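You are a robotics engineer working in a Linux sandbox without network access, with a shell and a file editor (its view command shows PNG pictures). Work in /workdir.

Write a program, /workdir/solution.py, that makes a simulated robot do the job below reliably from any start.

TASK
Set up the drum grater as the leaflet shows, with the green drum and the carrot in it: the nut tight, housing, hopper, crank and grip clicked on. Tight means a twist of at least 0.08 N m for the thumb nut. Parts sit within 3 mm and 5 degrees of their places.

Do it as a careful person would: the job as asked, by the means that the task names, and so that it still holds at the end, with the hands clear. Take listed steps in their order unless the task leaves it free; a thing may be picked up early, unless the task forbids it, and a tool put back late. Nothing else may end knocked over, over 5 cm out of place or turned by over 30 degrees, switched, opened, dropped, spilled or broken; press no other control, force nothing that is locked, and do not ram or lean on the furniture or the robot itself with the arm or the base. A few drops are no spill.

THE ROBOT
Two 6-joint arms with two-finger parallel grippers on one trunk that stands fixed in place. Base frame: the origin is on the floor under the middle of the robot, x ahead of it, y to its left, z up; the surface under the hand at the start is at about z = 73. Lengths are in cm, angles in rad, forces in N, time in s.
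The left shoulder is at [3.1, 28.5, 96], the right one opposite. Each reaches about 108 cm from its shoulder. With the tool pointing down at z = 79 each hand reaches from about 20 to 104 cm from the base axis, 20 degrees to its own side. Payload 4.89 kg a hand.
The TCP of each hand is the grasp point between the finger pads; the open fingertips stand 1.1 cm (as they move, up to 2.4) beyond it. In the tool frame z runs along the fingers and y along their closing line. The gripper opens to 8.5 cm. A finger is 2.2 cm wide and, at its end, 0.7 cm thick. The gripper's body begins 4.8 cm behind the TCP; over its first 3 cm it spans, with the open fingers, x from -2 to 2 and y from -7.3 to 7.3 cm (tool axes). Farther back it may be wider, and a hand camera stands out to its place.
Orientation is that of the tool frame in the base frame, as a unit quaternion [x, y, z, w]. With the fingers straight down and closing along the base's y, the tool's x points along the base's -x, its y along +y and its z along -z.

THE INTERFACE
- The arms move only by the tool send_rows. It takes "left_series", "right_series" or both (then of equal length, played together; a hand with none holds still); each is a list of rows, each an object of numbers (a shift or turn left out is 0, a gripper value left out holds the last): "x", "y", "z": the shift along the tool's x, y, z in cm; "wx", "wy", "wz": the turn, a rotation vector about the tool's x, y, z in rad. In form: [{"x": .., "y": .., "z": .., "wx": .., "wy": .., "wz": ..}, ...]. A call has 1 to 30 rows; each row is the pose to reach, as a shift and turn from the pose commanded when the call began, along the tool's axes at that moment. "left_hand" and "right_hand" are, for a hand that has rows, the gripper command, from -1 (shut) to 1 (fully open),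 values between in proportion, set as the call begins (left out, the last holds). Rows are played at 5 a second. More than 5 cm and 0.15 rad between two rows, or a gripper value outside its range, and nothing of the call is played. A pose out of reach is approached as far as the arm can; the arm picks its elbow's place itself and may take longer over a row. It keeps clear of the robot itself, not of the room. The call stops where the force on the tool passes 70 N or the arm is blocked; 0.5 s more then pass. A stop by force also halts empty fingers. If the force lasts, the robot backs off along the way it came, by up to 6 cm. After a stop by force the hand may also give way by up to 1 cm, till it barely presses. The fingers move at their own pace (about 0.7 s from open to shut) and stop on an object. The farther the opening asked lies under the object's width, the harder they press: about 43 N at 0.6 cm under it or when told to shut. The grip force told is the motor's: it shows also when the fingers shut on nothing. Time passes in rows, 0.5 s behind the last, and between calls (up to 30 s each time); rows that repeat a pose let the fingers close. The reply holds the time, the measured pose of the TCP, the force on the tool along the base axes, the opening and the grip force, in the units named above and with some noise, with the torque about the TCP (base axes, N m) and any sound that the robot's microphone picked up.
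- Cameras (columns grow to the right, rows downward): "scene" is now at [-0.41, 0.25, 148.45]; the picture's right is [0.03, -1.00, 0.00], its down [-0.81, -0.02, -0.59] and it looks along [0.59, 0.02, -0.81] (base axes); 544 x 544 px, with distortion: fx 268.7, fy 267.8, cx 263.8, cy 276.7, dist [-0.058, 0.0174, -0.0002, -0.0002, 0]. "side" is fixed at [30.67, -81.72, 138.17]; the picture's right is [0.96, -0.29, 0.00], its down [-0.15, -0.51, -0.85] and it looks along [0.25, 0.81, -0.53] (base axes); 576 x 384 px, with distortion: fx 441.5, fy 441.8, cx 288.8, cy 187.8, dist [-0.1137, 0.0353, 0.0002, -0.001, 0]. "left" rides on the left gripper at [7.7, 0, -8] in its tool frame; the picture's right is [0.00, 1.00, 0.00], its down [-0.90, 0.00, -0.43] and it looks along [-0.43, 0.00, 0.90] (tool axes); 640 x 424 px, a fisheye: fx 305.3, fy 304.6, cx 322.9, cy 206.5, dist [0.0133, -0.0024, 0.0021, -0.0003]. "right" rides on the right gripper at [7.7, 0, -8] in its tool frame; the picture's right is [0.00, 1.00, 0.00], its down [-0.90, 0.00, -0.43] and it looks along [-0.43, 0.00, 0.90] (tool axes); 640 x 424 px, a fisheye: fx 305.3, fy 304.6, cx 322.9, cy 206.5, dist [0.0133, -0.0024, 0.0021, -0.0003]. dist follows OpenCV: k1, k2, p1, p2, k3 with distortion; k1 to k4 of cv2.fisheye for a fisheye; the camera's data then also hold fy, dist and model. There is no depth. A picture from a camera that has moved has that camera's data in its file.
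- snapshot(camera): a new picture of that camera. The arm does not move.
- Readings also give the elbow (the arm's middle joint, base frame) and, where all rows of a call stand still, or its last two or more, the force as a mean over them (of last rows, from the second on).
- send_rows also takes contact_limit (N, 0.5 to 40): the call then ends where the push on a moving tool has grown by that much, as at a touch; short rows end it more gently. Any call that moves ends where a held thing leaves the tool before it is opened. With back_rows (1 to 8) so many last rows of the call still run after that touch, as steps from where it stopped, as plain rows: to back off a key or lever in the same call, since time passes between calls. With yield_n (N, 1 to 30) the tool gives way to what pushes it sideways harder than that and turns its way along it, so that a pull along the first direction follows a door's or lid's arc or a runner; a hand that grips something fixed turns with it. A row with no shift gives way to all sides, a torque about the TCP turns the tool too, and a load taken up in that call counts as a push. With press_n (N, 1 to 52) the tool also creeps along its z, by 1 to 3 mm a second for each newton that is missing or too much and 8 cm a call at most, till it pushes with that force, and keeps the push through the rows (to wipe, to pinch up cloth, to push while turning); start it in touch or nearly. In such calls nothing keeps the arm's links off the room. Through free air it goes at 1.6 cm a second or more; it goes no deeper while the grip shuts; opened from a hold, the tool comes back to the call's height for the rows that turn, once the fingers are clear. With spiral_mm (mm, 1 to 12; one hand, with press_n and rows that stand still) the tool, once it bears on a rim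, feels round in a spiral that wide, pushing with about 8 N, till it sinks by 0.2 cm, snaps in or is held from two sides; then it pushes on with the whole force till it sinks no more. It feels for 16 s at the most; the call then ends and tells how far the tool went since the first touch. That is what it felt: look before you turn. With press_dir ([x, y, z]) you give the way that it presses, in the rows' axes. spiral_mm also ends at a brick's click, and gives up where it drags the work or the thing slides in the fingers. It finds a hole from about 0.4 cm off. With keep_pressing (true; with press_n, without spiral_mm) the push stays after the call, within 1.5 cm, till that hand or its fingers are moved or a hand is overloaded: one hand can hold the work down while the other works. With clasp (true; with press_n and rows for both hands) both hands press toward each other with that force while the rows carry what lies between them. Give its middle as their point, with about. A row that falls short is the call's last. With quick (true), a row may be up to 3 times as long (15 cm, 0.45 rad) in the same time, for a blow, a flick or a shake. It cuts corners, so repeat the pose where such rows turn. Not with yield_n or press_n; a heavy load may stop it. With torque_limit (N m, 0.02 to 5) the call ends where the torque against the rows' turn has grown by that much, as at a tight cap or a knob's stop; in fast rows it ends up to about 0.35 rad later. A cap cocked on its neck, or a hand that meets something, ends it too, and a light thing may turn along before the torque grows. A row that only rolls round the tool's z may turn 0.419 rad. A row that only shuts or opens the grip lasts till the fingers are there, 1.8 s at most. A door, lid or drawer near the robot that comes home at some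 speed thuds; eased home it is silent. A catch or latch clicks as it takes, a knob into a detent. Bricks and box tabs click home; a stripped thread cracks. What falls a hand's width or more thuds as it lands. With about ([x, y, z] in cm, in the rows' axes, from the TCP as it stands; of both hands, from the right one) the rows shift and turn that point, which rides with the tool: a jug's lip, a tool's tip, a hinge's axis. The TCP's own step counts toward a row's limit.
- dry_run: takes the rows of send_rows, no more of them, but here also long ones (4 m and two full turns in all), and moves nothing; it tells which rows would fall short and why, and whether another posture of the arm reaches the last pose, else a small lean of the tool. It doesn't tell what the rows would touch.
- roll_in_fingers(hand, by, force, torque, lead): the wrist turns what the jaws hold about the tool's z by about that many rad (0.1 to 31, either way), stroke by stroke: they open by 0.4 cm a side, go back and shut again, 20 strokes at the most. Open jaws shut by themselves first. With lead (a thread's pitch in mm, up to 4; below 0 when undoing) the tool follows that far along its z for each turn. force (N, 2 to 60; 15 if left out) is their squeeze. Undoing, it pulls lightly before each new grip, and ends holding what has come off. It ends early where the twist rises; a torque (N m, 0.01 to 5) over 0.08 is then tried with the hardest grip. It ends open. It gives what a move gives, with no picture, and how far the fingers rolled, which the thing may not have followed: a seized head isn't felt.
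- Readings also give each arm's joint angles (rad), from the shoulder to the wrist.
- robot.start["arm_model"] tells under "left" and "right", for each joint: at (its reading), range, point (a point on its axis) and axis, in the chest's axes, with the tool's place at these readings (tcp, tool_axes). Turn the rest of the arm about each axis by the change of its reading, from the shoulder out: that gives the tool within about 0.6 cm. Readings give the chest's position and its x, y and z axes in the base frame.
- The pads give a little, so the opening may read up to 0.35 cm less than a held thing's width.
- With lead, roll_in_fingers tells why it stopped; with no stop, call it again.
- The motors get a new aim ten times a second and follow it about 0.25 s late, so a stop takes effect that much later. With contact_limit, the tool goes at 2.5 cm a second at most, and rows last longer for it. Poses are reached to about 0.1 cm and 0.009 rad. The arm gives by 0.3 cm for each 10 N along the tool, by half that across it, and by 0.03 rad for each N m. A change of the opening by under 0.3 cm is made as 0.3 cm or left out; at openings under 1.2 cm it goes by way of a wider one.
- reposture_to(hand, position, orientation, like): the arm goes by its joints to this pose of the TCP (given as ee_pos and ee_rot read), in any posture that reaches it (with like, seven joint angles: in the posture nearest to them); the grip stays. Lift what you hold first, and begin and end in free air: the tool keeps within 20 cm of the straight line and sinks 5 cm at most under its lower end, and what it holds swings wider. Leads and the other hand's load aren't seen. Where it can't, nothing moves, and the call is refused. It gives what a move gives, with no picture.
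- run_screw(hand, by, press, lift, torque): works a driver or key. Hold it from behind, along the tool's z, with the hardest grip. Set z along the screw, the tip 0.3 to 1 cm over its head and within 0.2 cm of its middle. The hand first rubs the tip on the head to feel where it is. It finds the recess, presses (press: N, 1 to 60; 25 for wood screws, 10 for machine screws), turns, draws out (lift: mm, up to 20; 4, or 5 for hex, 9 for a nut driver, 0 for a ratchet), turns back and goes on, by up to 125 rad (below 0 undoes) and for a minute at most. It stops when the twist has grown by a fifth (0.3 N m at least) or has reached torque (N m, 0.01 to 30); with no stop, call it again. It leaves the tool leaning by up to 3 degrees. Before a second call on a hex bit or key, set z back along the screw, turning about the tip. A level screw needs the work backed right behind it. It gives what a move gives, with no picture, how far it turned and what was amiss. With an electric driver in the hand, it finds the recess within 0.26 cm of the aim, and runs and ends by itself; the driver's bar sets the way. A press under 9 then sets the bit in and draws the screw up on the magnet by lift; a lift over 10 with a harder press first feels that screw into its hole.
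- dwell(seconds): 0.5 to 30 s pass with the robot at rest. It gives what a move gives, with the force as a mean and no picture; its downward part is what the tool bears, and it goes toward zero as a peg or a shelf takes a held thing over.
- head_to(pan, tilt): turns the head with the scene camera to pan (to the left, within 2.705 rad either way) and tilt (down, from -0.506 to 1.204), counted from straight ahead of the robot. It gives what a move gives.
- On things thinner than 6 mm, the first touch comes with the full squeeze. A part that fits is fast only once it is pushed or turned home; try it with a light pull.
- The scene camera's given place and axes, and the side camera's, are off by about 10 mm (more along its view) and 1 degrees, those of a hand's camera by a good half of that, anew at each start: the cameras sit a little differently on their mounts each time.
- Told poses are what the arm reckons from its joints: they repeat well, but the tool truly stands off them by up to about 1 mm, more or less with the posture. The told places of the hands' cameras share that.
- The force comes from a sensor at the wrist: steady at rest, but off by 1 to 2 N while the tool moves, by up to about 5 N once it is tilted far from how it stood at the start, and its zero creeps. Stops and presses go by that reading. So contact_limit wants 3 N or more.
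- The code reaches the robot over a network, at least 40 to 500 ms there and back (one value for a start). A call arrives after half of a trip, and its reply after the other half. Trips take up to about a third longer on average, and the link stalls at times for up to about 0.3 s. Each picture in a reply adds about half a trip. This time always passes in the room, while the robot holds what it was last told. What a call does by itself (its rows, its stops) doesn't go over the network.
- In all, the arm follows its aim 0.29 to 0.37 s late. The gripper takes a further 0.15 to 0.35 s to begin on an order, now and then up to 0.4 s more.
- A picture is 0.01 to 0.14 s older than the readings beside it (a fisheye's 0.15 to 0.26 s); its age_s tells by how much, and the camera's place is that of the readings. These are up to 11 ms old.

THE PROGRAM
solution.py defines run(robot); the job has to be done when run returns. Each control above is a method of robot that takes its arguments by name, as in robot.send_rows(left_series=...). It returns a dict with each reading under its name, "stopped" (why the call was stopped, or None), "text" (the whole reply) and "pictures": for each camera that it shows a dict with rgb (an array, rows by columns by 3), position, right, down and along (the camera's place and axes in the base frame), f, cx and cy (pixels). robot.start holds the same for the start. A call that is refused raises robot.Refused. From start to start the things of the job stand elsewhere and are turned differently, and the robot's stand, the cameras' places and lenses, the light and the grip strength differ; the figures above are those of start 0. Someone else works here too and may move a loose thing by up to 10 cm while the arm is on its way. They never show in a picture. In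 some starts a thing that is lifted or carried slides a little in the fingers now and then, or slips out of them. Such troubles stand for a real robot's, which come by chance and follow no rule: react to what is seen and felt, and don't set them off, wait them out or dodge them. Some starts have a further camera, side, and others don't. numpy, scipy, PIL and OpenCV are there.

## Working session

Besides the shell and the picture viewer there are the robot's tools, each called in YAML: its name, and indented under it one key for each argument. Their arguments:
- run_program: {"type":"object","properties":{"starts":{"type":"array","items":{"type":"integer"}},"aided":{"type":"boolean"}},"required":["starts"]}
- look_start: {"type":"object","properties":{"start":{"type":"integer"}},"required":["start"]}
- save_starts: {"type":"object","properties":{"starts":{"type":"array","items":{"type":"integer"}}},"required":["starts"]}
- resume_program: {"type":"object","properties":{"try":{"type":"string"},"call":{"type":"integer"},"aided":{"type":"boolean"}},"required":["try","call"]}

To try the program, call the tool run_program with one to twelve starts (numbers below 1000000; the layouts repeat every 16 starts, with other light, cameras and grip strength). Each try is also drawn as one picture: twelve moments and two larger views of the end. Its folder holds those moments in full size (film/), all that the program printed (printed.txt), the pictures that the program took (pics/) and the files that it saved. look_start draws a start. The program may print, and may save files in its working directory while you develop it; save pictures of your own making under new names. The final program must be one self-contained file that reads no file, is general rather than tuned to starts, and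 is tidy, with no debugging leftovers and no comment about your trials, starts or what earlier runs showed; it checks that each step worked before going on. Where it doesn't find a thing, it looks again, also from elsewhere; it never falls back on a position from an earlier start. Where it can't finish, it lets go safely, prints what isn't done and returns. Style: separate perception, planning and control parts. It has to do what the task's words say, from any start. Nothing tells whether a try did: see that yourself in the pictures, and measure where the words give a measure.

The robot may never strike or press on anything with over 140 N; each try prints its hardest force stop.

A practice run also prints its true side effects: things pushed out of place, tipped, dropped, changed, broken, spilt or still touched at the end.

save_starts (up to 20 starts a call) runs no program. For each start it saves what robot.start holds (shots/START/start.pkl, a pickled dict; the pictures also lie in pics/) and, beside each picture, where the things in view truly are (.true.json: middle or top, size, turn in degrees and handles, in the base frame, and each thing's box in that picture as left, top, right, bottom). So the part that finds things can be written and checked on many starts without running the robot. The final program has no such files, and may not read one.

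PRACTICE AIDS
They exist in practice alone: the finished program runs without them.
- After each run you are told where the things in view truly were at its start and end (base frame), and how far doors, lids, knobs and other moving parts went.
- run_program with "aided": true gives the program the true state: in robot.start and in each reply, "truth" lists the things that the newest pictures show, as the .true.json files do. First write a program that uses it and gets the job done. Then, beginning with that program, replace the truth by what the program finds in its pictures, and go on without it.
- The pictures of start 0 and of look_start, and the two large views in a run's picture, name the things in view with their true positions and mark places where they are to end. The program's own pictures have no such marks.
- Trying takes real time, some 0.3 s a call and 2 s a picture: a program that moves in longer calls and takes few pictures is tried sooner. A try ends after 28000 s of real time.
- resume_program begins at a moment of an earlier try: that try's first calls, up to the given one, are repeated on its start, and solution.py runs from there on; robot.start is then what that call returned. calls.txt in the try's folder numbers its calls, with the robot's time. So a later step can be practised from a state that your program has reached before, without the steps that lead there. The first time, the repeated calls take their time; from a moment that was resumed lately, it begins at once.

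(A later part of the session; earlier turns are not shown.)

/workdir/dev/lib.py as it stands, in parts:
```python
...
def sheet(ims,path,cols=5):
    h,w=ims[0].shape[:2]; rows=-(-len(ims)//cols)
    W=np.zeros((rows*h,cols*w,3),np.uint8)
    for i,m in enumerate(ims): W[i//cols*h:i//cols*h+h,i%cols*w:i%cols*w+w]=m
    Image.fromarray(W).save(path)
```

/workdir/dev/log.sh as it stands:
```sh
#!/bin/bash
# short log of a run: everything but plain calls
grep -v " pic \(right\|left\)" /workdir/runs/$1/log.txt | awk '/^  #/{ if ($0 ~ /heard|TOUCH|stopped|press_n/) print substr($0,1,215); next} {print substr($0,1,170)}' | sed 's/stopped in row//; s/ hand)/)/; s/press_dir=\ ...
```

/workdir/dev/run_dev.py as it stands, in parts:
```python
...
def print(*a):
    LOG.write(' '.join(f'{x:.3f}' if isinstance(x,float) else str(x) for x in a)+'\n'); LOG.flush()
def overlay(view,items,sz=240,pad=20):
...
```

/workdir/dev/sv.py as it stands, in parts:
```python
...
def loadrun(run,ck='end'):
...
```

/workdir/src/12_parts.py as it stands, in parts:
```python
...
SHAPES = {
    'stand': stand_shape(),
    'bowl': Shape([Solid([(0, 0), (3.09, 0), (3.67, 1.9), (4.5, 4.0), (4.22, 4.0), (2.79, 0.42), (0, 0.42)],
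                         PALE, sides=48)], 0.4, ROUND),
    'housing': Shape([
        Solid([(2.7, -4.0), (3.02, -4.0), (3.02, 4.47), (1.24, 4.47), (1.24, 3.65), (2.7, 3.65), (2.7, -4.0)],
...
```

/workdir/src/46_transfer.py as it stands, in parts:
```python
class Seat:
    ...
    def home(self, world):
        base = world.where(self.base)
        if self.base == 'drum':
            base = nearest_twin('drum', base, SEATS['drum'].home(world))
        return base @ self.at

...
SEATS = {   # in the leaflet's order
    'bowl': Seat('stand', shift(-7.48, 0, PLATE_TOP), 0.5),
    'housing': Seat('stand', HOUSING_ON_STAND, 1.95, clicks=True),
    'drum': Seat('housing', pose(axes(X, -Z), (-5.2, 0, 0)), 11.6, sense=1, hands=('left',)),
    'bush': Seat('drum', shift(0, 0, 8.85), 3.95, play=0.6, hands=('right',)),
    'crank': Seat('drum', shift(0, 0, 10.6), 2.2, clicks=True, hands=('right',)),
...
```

```bash
cd /workdir; dev/log.sh 015_start19 | grep -v "fitted housing\|stand stand" | cut -c1-190 | sed -n '/== housing/,$p' | grep -v "^ \(examine\|confirm\|fitted drum\)" | head -210
```

```text
== housing after call 61 real 155 cpu 36
 held housing im14 q 0.75 moved [-0.01 0.04 0.03] [ 0.1 0.3 -0.3] at [ -0.59 -14.66 7.09]
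 picked housing right tilt 45 w 3.960 open 6.160
 held housing im15 q 0.76 moved [ 0.01 0.1 -0.17] [-0.8 0.2 0.2] at [-0.45 0.05 18.99]
 held housing im17 q 0.79 moved [ 0.03 -0.03 0.02] [-0.3 0. 0. ] at [-0.55 0.08 16.13]
 #82 t190 r18 cl=5 F [ 1.3 0.6 -2. ] M [-0.05 0.05 -0.15] gap 4.000 P [-0.53 0.43 19.66] 17 (right): TOUCH 
 advanced housing short 0.187
 slid in housing True short 0.187
 #83 t192 r4 press_n=12 F [ 0.8 0.9 11.5] M [-0.23 -0.06 -0.12] gap 4.000 P [-0.53 0.48 19.61] 
 #84 t193 r4 press_n=16 F [ 0.9 0.4 13.7] M [-0.28 -0.08 -0.12] gap 4.000 P [-0.53 0.51 19.59] 
 #85 t195 r4 press_n=20 F [ 1. -0.3 19.4] M [-0.31 -0.11 -0.12] gap 4.000 P [-0.53 0.53 19.58] 
 #86 t197 r4 press_n=24 F [ 1.4 -0.3 22.1] M [-0.31 -0.1 -0.15] gap 4.000 P [-0.54 0.55 19.58] 
 #87 t198 r4 press_n=28 F [ 0.7 -0.4 23.7] M [-0.49 -0.18 -0.04] gap 4.000 P [-0.53 0.54 19.48] {'heard': 'snap'}
 #88 t200 r4 press_n=1.5 F [-0.3 2.5 -4.1] M [-0.31 -0.11 -0.09] gap 4.000 P [-0.52 0.54 19.48] 
 CLICK housing True snap short 0.010
 seated housing im20 q 0.75 moved [0.03 0.01 0.03] [-0. -0.2 -0.3] at [-0.48 0.04 12.24]
 SEATED housing True [0.03 0.04 0.22]
== drum after call 94 real 243 cpu 40
 held drum im25 q 0.66 moved [ 0.03 -0.08 0.01] [ 0. 0. -0.2] at [-37.96 -6.56 7.93]
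 picked drum left tilt 0 w 5.760 open 7.960
 held drum im26 q 0.72 moved [-0.01 0.05 -0. ] [-0. -0. 0.1] at [-22.23 0.27 12.11]
 held drum im28 q 0.69 moved [ 0.01 -0. 0.04] [-0. -0.1 0. ] at [-19.3 0.16 12.13]
 #117 t267 l18 cl=5 F [-1.2 0.9 -0.4] M [-0.17 -0.14 -0.03] gap 5.640 P [-5.84 0.03 12.81] 18 (left): TOUCH {'heard': 'pop'}
 advanced drum short -0.056
 slid in drum True short -0.056
 #118 t270 r12 F [ 0.6 0.8 -0.1] M [-0.06 0.09 0.05] gap 5.520 P {'heard': 'snap'}
 seated drum im32 q 0.46 moved [ 0.01 0.08 -0.01] [ 0.7 0.3 -0.1] at [-5.64 0.12 12.21]
 SEATED drum True [-0.01 0.1 0.41]
 #130 t293 l4 press_n=12 F [-2.4 -4.3 12.5] M [-0.22 0.01 -0.03] gap 4.000 P [-0.49 -0.06 19.58] 
 #131 t295 l4 press_n=16 F [-2.5 -4.2 14.9] M [-0.29 0.04 -0.03] gap 4.000 P [-0.49 -0.06 19.58] 
 #132 t296 l4 press_n=20 F [-3. -5.3 20.7] M [-0.32 0.09 -0.02] gap 4.000 P [-0.49 -0.06 19.58] 
 #133 t298 l4 press_n=24 F [-3.6 -6. 24.3] M [-0.36 0.09 -0.04] gap 4.000 P [-0.49 -0.06 19.58] 
 #134 t300 l4 press_n=28 F [-4.4 -7. 25.8] M [-0.38 0.04 -0.03] gap 4.000 P [-0.5 -0.04 19.51] 
 #135 t301 l4 press_n=34 F [-4.3 -7.5 27.2] M [-0.37 -0. -0.04] gap 4.000 P [-0.44 -0.03 18.91] 
 #136 t303 l4 press_n=1.5 F [ 1.2 -2.8 2. ] M [-0.05 -0.14 -0.04] gap 4.000 P [-0.44 -0.04 18.91] 
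 #137 t306 l10 cl=4 F [-0.5 -0.4 0.5] M [-0.1 -0.08 -0.01] gap 4.000 P [-0.44 -0.04 18.91] 10 (left): TOUCH 
 #138 t307 l4 press_n=1 F [-0.7 0.6 2.7] M [-0.1 -0.05 -0.01] gap 4.000 P [-0.44 -0.04 18.91] 
 CLICK housing True short 0.002
== bush after call 140 real 351 cpu 45
 held bush im37 q 0.63 moved [ 0.02 0.01 -0. ] [0.1 0. 0. ] at [20.15 -9.21 4. ]
 picked bush right tilt 0 w 3.180 open 5.380
 #161 t357 l4 press_n=4 F [-4.1 -0.4 1.8] M [-0.03 -0.21 0.1 ] gap 5.720 P [-5.79 0.4 12.82] LF [-4.1 -0.4 1.8] [-0.03 -0.21 0.1 ] LP [-5.79 0.4 12.82] 
 held bush im39 q 0.73 moved [ 0.05 0.06 -0.01] [-0. -0. -0.1] at [12.2 0.01 12.01]
 held bush im41 q 0.71 moved [ 0.01 0. -0. ] [-0. -0. -0.] at [ 9. 0.01 12.24]
 #169 t373 r18 cl=5 F [0.5 1. 1.4] M [-0.01 -0.13 -0.05] gap 3.160 P [ 6.94 -0.04 12.24] LF [-1.8 0. 0.3] [ 0.02 -0.17 0.07] LP [-5.77 0.39 12.81] 15 (right): TOUCH 
 advanced bush short 0.487
 #170 t375 r4 press_n=6 F [2.2 0.8 1.7] M [-0.01 -0.32 -0.07] gap 3.160 P [ 6.68 -0.04 12.27] LF [-1.7 0.1 0.5] [ 0.03 -0.18 0.03] LP [-5.78 0.39 12.82] 
 #171 t379 r14 press_n=6 F [5.4 0.8 1.1] M [-0.02 -0.34 0.02] gap 3.160 P [ 6.39 -0.02 12.27] LF [-1.9 0.2 0.3] [-0.03 -0.16 0.04] LP [-5.78 0.39 12.81] 
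 slid in bush True short -0.063
 seated bush im44 q 0.82 moved [ 0.19 -0.06 -0.09] [0. 1.7 0.4] at [ 3.3 0.02 12.15]
 SEATED bush True [0.09 0.01 2.16]
== crank after call 177 real 467 cpu 51
 held crank im49 q 0.55 moved [-0. -0. 0.03] [-0.1 -0.6 0. ] at [23.03 -4.51 4.72]
 picked crank right tilt 0 w 1.960 open 4.160
 #189 t417 l4 press_n=4 F [-4. -0.1 1. ] M [-0.01 -0.14 0.08] gap 5.720 P [-5.77 0.39 12.81] LF [-4. -0.1 1. ] [-0.01 -0.14 0.08] LP [-5.77 0.39 12.81] 
 held crank im50 q 0.55 moved [ 0.18 0.03 -0.08] [0.3 0.4 0.3] at [12.32 -0.05 12.04]
 held crank im52 q 0.54 moved [ 0.03 -0. -0.02] [-0.1 -0.2 -0.1] at [ 9.07 0.05 12.22]
 #197 t434 r18 cl=5 F [0.7 0.4 0.5] M [-0.01 -0.31 0.06] gap 1.960 P [ 7.76 0.08 12.26] LF [-1.4 0.8 0.5] [-0.03 -0.15 0.04] LP [-5.77 0.43 12.83] 17 (right): TOUCH 
 advanced crank short 0.172
 slid in crank True short 0.172
 #198 t436 r4 press_n=5 clasp=True F [ 4.1 -0.1 -0.3] M [-0.03 -0.38 0.21] gap 1.960 P [ 7.71 0.07 12.23] LF [-6.9 -0.3 1.7] [-0. -0.12 -0.04] LP [-5.76 0.44 12.85] 
 #199 t437 r4 press_n=10 clasp=True F [ 8.5 -1.2 -0.7] M [-0.03 -0.42 0.1 ] gap 1.960 P [ 7.69 0.12 12.29] LF [-10.5 0.8 2.9] [-0. -0.08 0. ] LP [-5.74 0.44 12.84] 
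 #200 t439 r4 press_n=14 clasp=True F [11.4 -1.7 -0.2] M [-0.09 -0.34 0.04] gap 1.960 P [ 7.69 0.11 12.27] LF [-15.6 0.5 2.1] [ 0.08 -0.11 -0.01] LP [-5.72 0.45 12.84] 
 #201 t441 r4 press_n=18 clasp=True F [17.2 -1.8 0. ] M [-0.15 -0.41 0.06] gap 1.960 P [ 7.67 0.14 12.32] LF [-19.7 -1.1 4.1] [ 0.13 -0.12 -0.12] LP [-5.63 0.45 12.84] 
 #202 t442 r4 press_n=22 clasp=True F [22.4 -1.8 -0.1] M [-0.12 -0.32 0.08] gap 1.960 P [ 7.65 0.13 12.31] LF [-22.8 -1.8 4.9] [ 0.13 -0.17 -0.19] LP [-5.61 0.45 12.84] 
 #203 t444 r4 press_n=26 clasp=True F [22.5 -1.8 -0.7] M [-0.17 -0.33 0.11] gap 1.960 P [ 7.57 0.13 12.3 ] LF [-29.7 -3. 6.1] [ 0.12 -0.26 -0.15] LP [-5.57 0.43 12.84] {'heard': 'snap'}
 #204 t446 r4 press_n=23 clasp=True F [22. -2. -0.2] M [-0.15 -0.32 0.07] gap 1.960 P [ 7.57 0.13 12.29] LF [-26. -1.9 1.9] [ 0.15 -0.16 -0.16] LP [-5.57 0.42 12.84] 
 #205 t447 r4 press_n=16 clasp=True F [13.6 -0.6 0. ] M [-0.13 -0.25 0.17] gap 1.960 P [ 7.56 0.13 12.29] LF [-16.7 0.1 2.1] [ 0.09 -0.13 -0.12] LP [-5.57 0.41 12.83] 
 #206 t449 r4 press_n=9 clasp=True F [ 8.3 -0.6 0.8] M [-0.12 -0.33 0.08] gap 1.960 P [ 7.56 0.13 12.29] LF [-10.7 -1.3 1.9] [ 0.08 -0.1 -0.1 ] LP [-5.57 0.41 12.82] 
 #207 t451 r4 press_n=1.5 clasp=True F [ 0.4 0.5 -0.1] M [-0.15 -0.38 0.11] gap 1.960 P [ 7.56 0.13 12.28] LF [-1.6 -0.2 0.7] [ 0.14 -0.13 -0.03] LP [-5.58 0.41 12.82] 
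 CLICK crank True snap short -0.028
 seated crank im55 q 0.66 moved [ 0.09 0.03 -0.05] [-0.8 -0.9 0.6] at [ 4.94 0.14 12.14]
 SEATED crank True [-0.01 0.06 1.05]
== nut after call 213 real 633 cpu 54
 held nut im60 q 0.77 moved [ 0.01 0.01 -0. ] [0. 0. 0.] at [11.11 -2.69 4. ]
 picked nut right tilt 0 w 2.840 open 5.040
 #225 t489 l4 press_n=4 F [-3.7 -0.2 0.7] M [-0.01 -0.08 -0.05] gap 5.680 P [-5.54 0.39 12.8 ] LF [-3.7 -0.2 0.7] [-0.01 -0.08 -0.05] LP [-5.54 0.39 12.8 ] 
 held nut im61 q 0.78 moved [ 0.06 0.07 -0.01] [-0. -0. 0.1] at [12.22 0.22 12.14]
 held nut im63 q 0.57 moved [ 0.02 0.03 -0.01] [-0. 0. -0.] at [ 8.98 0.11 12.32]
 #232 t502 r7 cl=5 F [0.5 0.8 0.9] M [ 0.01 -0.23 -0.02] gap 2.760 P [ 9.46 0.01 12.23] LF [-1.8 0.8 0.5] [-0.03 -0.13 0.02] LP [-5.54 0.39 12.8 ] 5 (right): TOUCH 
 advanced nut short 0.877
 #234 t511 r29 press_n=5 F [ 5.6 -0.7 1.4] M [-0. -0.25 -0.05] gap 2.760 P [ 9.25 0.11 12.23] LF [-4.3 0.3 1.2] [-0.01 0.04 0.05] LP [-5.63 0.39 12.79] 
 #235 t512 r4 press_n=1 F [ 2.5 -0.4 1.8] M [-0.04 -0.32 -0.1 ] gap 2.760 P [ 9.3 0.11 12.24] LF [-3.1 0. 0.5] [0.03 0.07 0.04] LP [-5.58 0.38 12.78] 
 #236 t514 r10 cl=4 F [ 0.7 -0.2 0.5] M [-0.04 -0.18 -0.1 ] gap 2.760 P [ 9.34 0.08 12.25] LF [-1.1 0.3 0.4] [ 0.01 -0.06 0.02] LP [-5.56 0.38 12.8 ] 5 (right): TOUCH 
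 #237 t516 r4 press_n=1 F [ 0.6 -0.2 0.5] M [-0.03 -0.23 -0.13] gap 2.760 P [ 9.34 0.08 12.25] LF [-1.2 0.3 0.6] [ 0.03 -0.1 0.03] LP [-5.56 0.38 12.8 ] 
 #264 t602 r10 torque_limit=0.2 F [0.5 0.8 1.9] M [-0.18 -0.35 0.08] gap 2.720 P [ 8.62 0.21 12.18] LF [-0.4 0.2 0.7] [ 0.16 -0.08 -0.01] LP [-5.56 0.37 12.82] 9 (right): the torque grew b
 SCREWED True short 0.057
 seated nut im66 q 0.78 moved [ 0.14 0. -0.18] [ 0. 0.1 -0.4] at [ 6.22 0.14 12.11]
 SEATED nut True [0.06 0.08 0.57]
== grip after call 275 real 1053 cpu 58
 held grip im71 q 0.83 moved [-0.02 0. 0. ] [-0.1 -0. -0.2] at [ 17.42 -19.93 4.96]
 picked grip right tilt 60 w 2.140 open 4.340
 #287 t650 l4 press_n=4 F [-3.8 0.3 0.5] M [-0.01 -0.1 -0.03] gap 5.640 P [-5.55 0.37 12.83] LF [-3.8 0.3 0.5] [-0.01 -0.1 -0.03] LP [-5.55 0.37 12.83] 
 held grip im72 q 0.72 moved [ 0. 0.04 -0. ] [ 0. 0. -0.] at [12.76 0.45 5.92]
 fitted crank im73 q 0.43 moved [-0.02 -0.12 -0.01] [-0.9 0.8 -0.6] at [ 4.92 0.1 12.19]
 held grip im74 q 0.69 moved [-0.01 0. -0. ] [-0. -0. 0.] at [9.71 0.15 5.76]
 fitted crank im75 q 0.46 moved [ 0.03 -0.06 -0. ] [-1. -0.1 0. ] at [ 4.98 0.1 12.21]
 #295 t663 r18 cl=5 F [ 0.8 0.5 -0.4] M [-0.14 0.03 0.07] gap 2.240 P [10.37 0.01 7.54] LF [-1.6 0.7 0.5] [-0. -0.08 0.02] LP [-5.57 0.38 12.85] 7 (right): TOUCH 
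 advanced grip short 1.629
 #296 t665 r4 press_n=6 F [ 0.2 0.5 -0.2] M [-0.06 0.03 0.02] gap 2.240 P [ 9.79 -0.03 7.52] LF [-0.7 0.4 0.6] [-0. -0.05 -0.01] LP [-5.57 0.38 12.84] 
 #297 t667 r10 cl=5 F [ 1.8 0.8 -0.9] M [-0.14 0.08 0.07] gap 2.240 P [ 8.73 -0.03 7.5 ] LF [-1.4 1. 0.8] [-0. -0.13 0.05] LP [-5.61 0.39 12.88] 10 (right): TOUCH 
 advanced grip short -0.009
 slid in grip True short -0.009
 fitted crank im76 q 0.52 moved [-0.11 0.07 0.01] [ 1. -0. 0.] at [ 4.9 0.1 12.23]
 #307 t694 r2 right_hand=-1.0 F [-0.4 2.1 0.1] M [-0.17 -0.15 0. ] gap 4.320 P [7.03 1.32 6.43] {'heard': 'snap'}
 SQUEEZED True snap
 fitted crank im77 q 0.61 moved [ 0.07 -0.05 -0.03] [-0.5 0. -0. ] at [ 5.03 0.02 12.18]
 seated grip im78 q 0.83 moved [ 0.1 -0.08 -0.12] [-0. 0.4 0.6] at [5.77 0.06 5.73]
 SEATED grip True [-0.03 0.07 0.87]
== hopper after call 314 real 1228 cpu 62
 held hopper im83 q 0.79 moved [-0.02 0.01 0.02] [-0.3 0.2 0. ] at [12.95 14.57 3.58]
 picked hopper right tilt 30 w 5.800 open 8.000
 held hopper im84 q 0.81 moved [ 0.03 -0. 0.01] [-0.1 -0.1 0. ] at [-0.26 -0. 25.53]
 held hopper im86 q 0.78 moved [-0.01 0.03 -0. ] [ 0.9 0.1 -0. ] at [-0.47 0.17 22.41]
 #332 t741 r14 cl=5 F [-0. 0.7 1.3] M [ 0.02 -0.01 -0.03] gap 5.760 P [-0.48 -0.13 24.19] 8 (right): TOUCH 
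 advanced hopper short 0.859
 #333 t743 r4 press_n=6 F [-1. 4.2 -0.5] M [-0.05 -0.01 -0.07] gap 5.760 P [-0.47 -0.12 23.83] 
 #334 t747 r14 press_n=6 F [ 0.4 -0.6 6.2] M [ 0.02 -0.04 -0.02] gap 5.760 P [-0.48 -0.1 23.45] 
 slid in hopper True short 0.121
 #335 t748 r4 press_n=12 F [ 0.8 -1.3 11.5] M [ 0.07 -0.09 -0.01] gap 5.760 P [-0.49 -0.11 23.43] 
 #336 t750 r4 press_n=16 F [ 1.1 -1.6 16.2] M [ 0.04 -0.1 -0.03] gap 5.760 P [-0.49 -0.11 23.41] 
 #337 t752 r4 press_n=20 F [ 1.1 -2.7 18.1] M [ 0.15 -0.21 -0.07] gap 5.760 P [-0.46 -0.15 23.31] {'heard': 'snap'}
 #338 t754 r4 press_n=1.5 F [ 0.2 -2.9 2.4] M [ 0.21 -0.09 -0.07] gap 5.760 P [-0.46 -0.12 23.32] 
 CLICK hopper True snap short -0.007
 seated hopper im89 q 0.86 moved [ 0.01 -0.01 0.05] [ 0.1 -0.1 0.3] at [-0.43 0.09 19.33]
 SEATED hopper True [0.04 0.01 0.16]
== carrot after call 344 real 1310 cpu 64
 held carrot im94 q 0.58 moved [-0.04 0.05 0.01] [ 0.2 0.1 -0. ] at [-17.14 0.05 3.96]
 picked carrot left tilt 0 w 2.860 open 5.060
 held carrot im95 q 0.68 moved [-0.01 0. -0. ] [ 0. -0.1 0. ] at [-0.43 0.2 27.88]
 held carrot im97 q 0.60 moved [ 0.02 -0.03 -0. ] [-0.2 0. -0. ] at [-0.39 0.04 25.01]
 advanced carrot short 0.032
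 slid in carrot True short 0.032
 seated carrot im100 q 0.03 moved [0. 0. 0.] [0. 0. 0.] at [-0.46 0.02 14.9 ]
 SEATED carrot False lost
carrot: the carrot is not home
 HUNTED carrot [-50.853 -9.849 1.76 ] [ 0.905 0.031 -0.425]
carrot: the carrot was moved
carrot: the carrot is not to be seen
carrot: the carrot is not to be seen
carrot: the carrot is not to be seen
carrot: the carrot is not to be seen
carrot: the carrot is not to be seen
carrot: the carrot is not to be seen
carrot: the carrot is not to be seen
carrot: the carrot is not to be seen
Stopped: the carrot could not be fitted.
Not done: carrot, pusher.
== end after call 535 real 1786 cpu 112
```

```bash
cd /workdir; dev/log.sh 015_start21 | grep -v "fitted housing\|stand stand" | cut -c1-190 | sed -n '/== drum/,$p' | head -100
```

```text
== drum after call 133 real 344 cpu 42
 examine drum im32 q 0.69 moved [ 0.02 0.05 -0.01] [ 2.2 -0.3 -0. ] at [-37.97 -6.43 3.93]
 confirm drum im34 q 0.70 moved [-0. 0.01 0. ] [1. 0.2 0. ] at [-37.97 -6.42 3.95]
 held drum im35 q 0.57 moved [-0.02 0.02 -0.03] [-0. 0.2 0.1] at [-38.02 -6.46 7.9 ]
 picked drum left tilt 0 w 5.760 open 7.960
 held drum im36 q 0.59 moved [-0.02 -0.03 -0.02] [ 0.1 0. -0.1] at [-22.33 0.13 12.2 ]
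 held drum im38 q 0.68 moved [ 0. -0. 0.08] [ 0. -0.2 -0.1] at [-19.26 0.09 12.21]
 #157 t374 l18 cl=5 F [-1.1 0.7 -1.6] M [-0.08 -0.05 -0.01] gap 5.640 P [-5.86 0.05 12.77] 18 (left): TOUCH 
 advanced drum short -0.020
 slid in drum True short -0.020
 seated drum im42 q 0.36 moved [ 0.05 -0. -0. ] [-0.6 -0.1 0. ] at [-5.62 0.04 12.17]
 SEATED drum True [-0.02 0.07 0.2 ]
== bush after call 161 real 409 cpu 46
 examine bush im44 q 0.85 moved [ 0.02 0. -0.14] [-0.6 -0.3 0. ] at [ 26.99 -11.19 -0.08]
 confirm bush im46 q 0.76 moved [-0. -0. 0.01] [ 0. 0. -0.] at [ 26.99 -11.19 -0.07]
 held bush im47 q 0.66 moved [-0.03 -0. 0.05] [ 0.1 0.1 -0. ] at [ 26.97 -11.23 3.99]
 picked bush right tilt 30 w 3.180 open 5.380
 #173 t407 l4 press_n=4 F [-5.5 1.3 -0.1] M [-0.23 -0.11 -0.04] gap 5.640 P [-5.86 0.05 12.76] LF [-5.5 1.3 -0.1] [-0.23 -0.11 -0.04] LP [-5.86 0.05 12.76] 
bush: out of reach
 #175 t411 l4 press_n=4 F [-5.9 1.2 -1.2] M [-0.2 -0.11 -0.04] gap 5.640 P [-5.86 0.05 12.81] LF [-5.9 1.2 -1.2] [-0.2 -0.11 -0.04] LP [-5.86 0.05 12.81] 
bush: out of reach
 held bush im48 q 0.65 moved [ 0.01 -0.01 -0.04] [-0.1 -0. 0. ] at [-20.57 -8.29 4.08]
 #180 t425 r15 cl=4 F [-1.2 1.2 2. ] M [-0.18 -0.28 0.04] gap 3.200 P [-19.96 -8.47 3.42] LF [-0.9 1.1 -0.9] [-0.18 0.02 -0.01] LP [-5.84 0.07 12.78] 12 (right): TOUCH 
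 examine bush im49 q 0.83 moved [-0.03 -0.02 -0.02] [-0. 0.1 -0. ] at [-20.45 -8.24 -0.04]
 confirm bush im51 q 0.74 moved [-0.01 -0.01 0.02] [-0. -0. 0.] at [-20.46 -8.25 -0.02]
 held bush im52 q 0.63 moved [-0.01 0. 0.01] [ 0.1 0.1 -0. ] at [-20.47 -8.29 3.97]
 picked bush right tilt 30 w 3.180 open 5.380
 #198 t464 l4 press_n=4 F [-5.8 0.3 -0.1] M [-0.12 -0.11 -0.01] gap 5.640 P [-5.84 0.07 12.76] LF [-5.8 0.3 -0.1] [-0.12 -0.11 -0.01] LP [-5.84 0.07 12.76] 
bush: out of reach
 #200 t467 l4 press_n=4 F [-6.2 0.4 0.5] M [-0.13 -0.16 -0.05] gap 5.640 P [-5.84 0.08 12.8 ] LF [-6.2 0.4 0.5] [-0.13 -0.16 -0.05] LP [-5.84 0.08 12.8 ] 
bush: out of reach
 held bush im53 q 0.61 moved [-0. -0. -0.] [-0. 0. 0.] at [-20.49 -8.28 3.98]
 #205 t476 r16 cl=4 F [-1.1 0.6 1.3] M [-0.11 -0.2 -0.02] gap 3.120 P [-20.15 -8.51 3.46] LF [-1.1 0.9 -0.6] [-0.17 -0.01 -0.01] LP [-5.84 0.08 12.78] 13 (right): TOUCH 
 examine bush im54 q 0.78 moved [ 0.02 -0.01 -0.05] [-0.1 0.3 0. ] at [-20.4 -8.25 -0.05]
 confirm bush im56 q 0.77 moved [-0. -0. 0.02] [-0. -0. 0.] at [-20.41 -8.25 -0.03]
 held bush im57 q 0.59 moved [-0.01 0. 0.01] [0. 0. 0.] at [-20.49 -8.19 3.96]
 picked bush right tilt 30 w 3.180 open 5.380
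 #223 t514 l4 press_n=4 F [-5.7 1.3 -0.2] M [-0.23 -0.08 0. ] gap 5.640 P [-5.84 0.08 12.75] LF [-5.7 1.3 -0.2] [-0.23 -0.08 0. ] LP [-5.84 0.08 12.75] 
bush: out of reach
 #225 t518 l4 press_n=4 F [-5.8 1. -0.2] M [-0.23 -0.03 -0.01] gap 5.640 P [-5.83 0.08 12.79] LF [-5.8 1. -0.2] [-0.23 -0.03 -0.01] LP [-5.83 0.08 12.79] 
bush: out of reach
 held bush im58 q 0.60 moved [-0. -0.01 -0.01] [-0.1 -0. 0. ] at [-20.53 -8.18 4.05]
 #230 t527 r16 cl=4 F [-1.4 1.3 1.3] M [-0.21 -0.23 0. ] gap 3.120 P [-20.07 -8.58 3.4 ] LF [-1.3 1.3 -1.3] [-0.2 -0.04 0.01] LP [-5.81 0.09 12.76] 12 (right): TOUCH 
 examine bush im59 q 0.83 moved [ 0. 0. -0.02] [ 0. 0. -0.] at [-20.42 -8.24 -0.05]
 confirm bush im61 q 0.76 moved [-0. -0. -0.] [ 0. 0. -0.] at [-20.42 -8.24 -0.05]
 held bush im62 q 0.58 moved [-0.01 0.01 0.03] [0. 0. 0.] at [-20.44 -8.26 3.97]
 picked bush right tilt 30 w 3.180 open 5.380
 #248 t565 l4 press_n=4 F [-5.5 0.4 -0.1] M [-0.15 -0.06 0.01] gap 5.640 P [-5.82 0.08 12.74] LF [-5.5 0.4 -0.1] [-0.15 -0.06 0.01] LP [-5.82 0.08 12.74] 
bush: out of reach
 #250 t568 l4 press_n=4 F [-5.7 0.2 -2.4] M [-0.1 -0.1 0.01] gap 5.640 P [-5.81 0.09 12.73] LF [-5.7 0.2 -2.4] [-0.1 -0.1 0.01] LP [-5.81 0.09 12.73] 
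bush: out of reach
 held bush im63 q 0.59 moved [ 0. 0. -0.] [ 0. -0. -0.] at [-20.45 -8.25 3.97]
 #255 t577 r16 cl=4 F [-1.8 1.3 1.8] M [-0.21 -0.31 -0.02] gap 3.120 P [-20.19 -8.5 3.45] LF [-0.7 0.4 -1.3] [-0.1 0.01 0. ] LP [-5.8 0.08 12.72] 13 (right): TOUCH 
 examine bush im64 q 0.81 moved [-0.03 0.01 -0.03] [-0.1 -0.1 0. ] at [-20.52 -8.18 -0.05]
 confirm bush im66 q 0.73 moved [-0. -0.01 0. ] [ 0. -0. -0.] at [-20.53 -8.19 -0.04]
 held bush im67 q 0.59 moved [-0.01 -0. 0.02] [0. 0.1 0. ] at [-20.53 -8.18 3.93]
 picked bush right tilt 30 w 3.180 open 5.380
 #273 t614 l4 press_n=4 F [-5.9 0.6 0.4] M [-0.13 -0.1 0.02] gap 5.640 P [-5.81 0.08 12.7 ] LF [-5.9 0.6 0.4] [-0.13 -0.1 0.02] LP [-5.81 0.08 12.7 ] 
bush: out of reach
 #275 t617 l4 press_n=4 F [-1.1 1. -1.2] M [-0.13 -0.06 0.03] gap 5.640 P [-5.8 0.08 12.77] LF [-1.1 1. -1.2] [-0.13 -0.06 0.03] LP [-5.8 0.08 12.77] 
bush: out of reach
Stopped: the bush could not be fitted.
 held bush im68 q 0.60 moved [ 0.01 0.01 -0. ] [ 0. -0. -0.] at [-20.54 -8.14 4.02]
 #279 t625 r15 cl=4 F [-2.4 0.9 1.2] M [-0.15 -0.36 -0.07] gap 3.120 P [-20.13 -8.59 3.43] LF [-1. 0.8 -0.8] [-0.12 -0.06 0.02] LP [-5.8 0.08 12.78] 12 (right): TOUCH 
Not done: bush, crank, nut, grip, hopper, carrot, pusher.
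== end after call 285 real 836 cpu 57
```

```bash
cd /workdir; grep -n "pic" runs/015_start19/log.txt | sed -n '/#36[0-9]/p;/#37[0-9]/p' | head; python3 - <<'E'
exec(open('/workdir/dev/sv.py').read())
w,V=loadrun('015_start19')
ks=[k for k in V if 355<k<385]; print(ks)
T=SEATS['carrot'].home(w)
sheet([overlay(V[k],[(SHAPES['carrot'],T)],sz=400,pad=70) for k in ks[:8]],'/tmp/a.png',4)
E
```

```text
526:  #360 pic left
540:  #369 pic right
547:  #371 pic right
549:  #373 pic right
551:  #375 pic right
554:  #378 pic left
[356, 358, 360, 369, 371, 373, 375, 378, 380, 382, 384]
```

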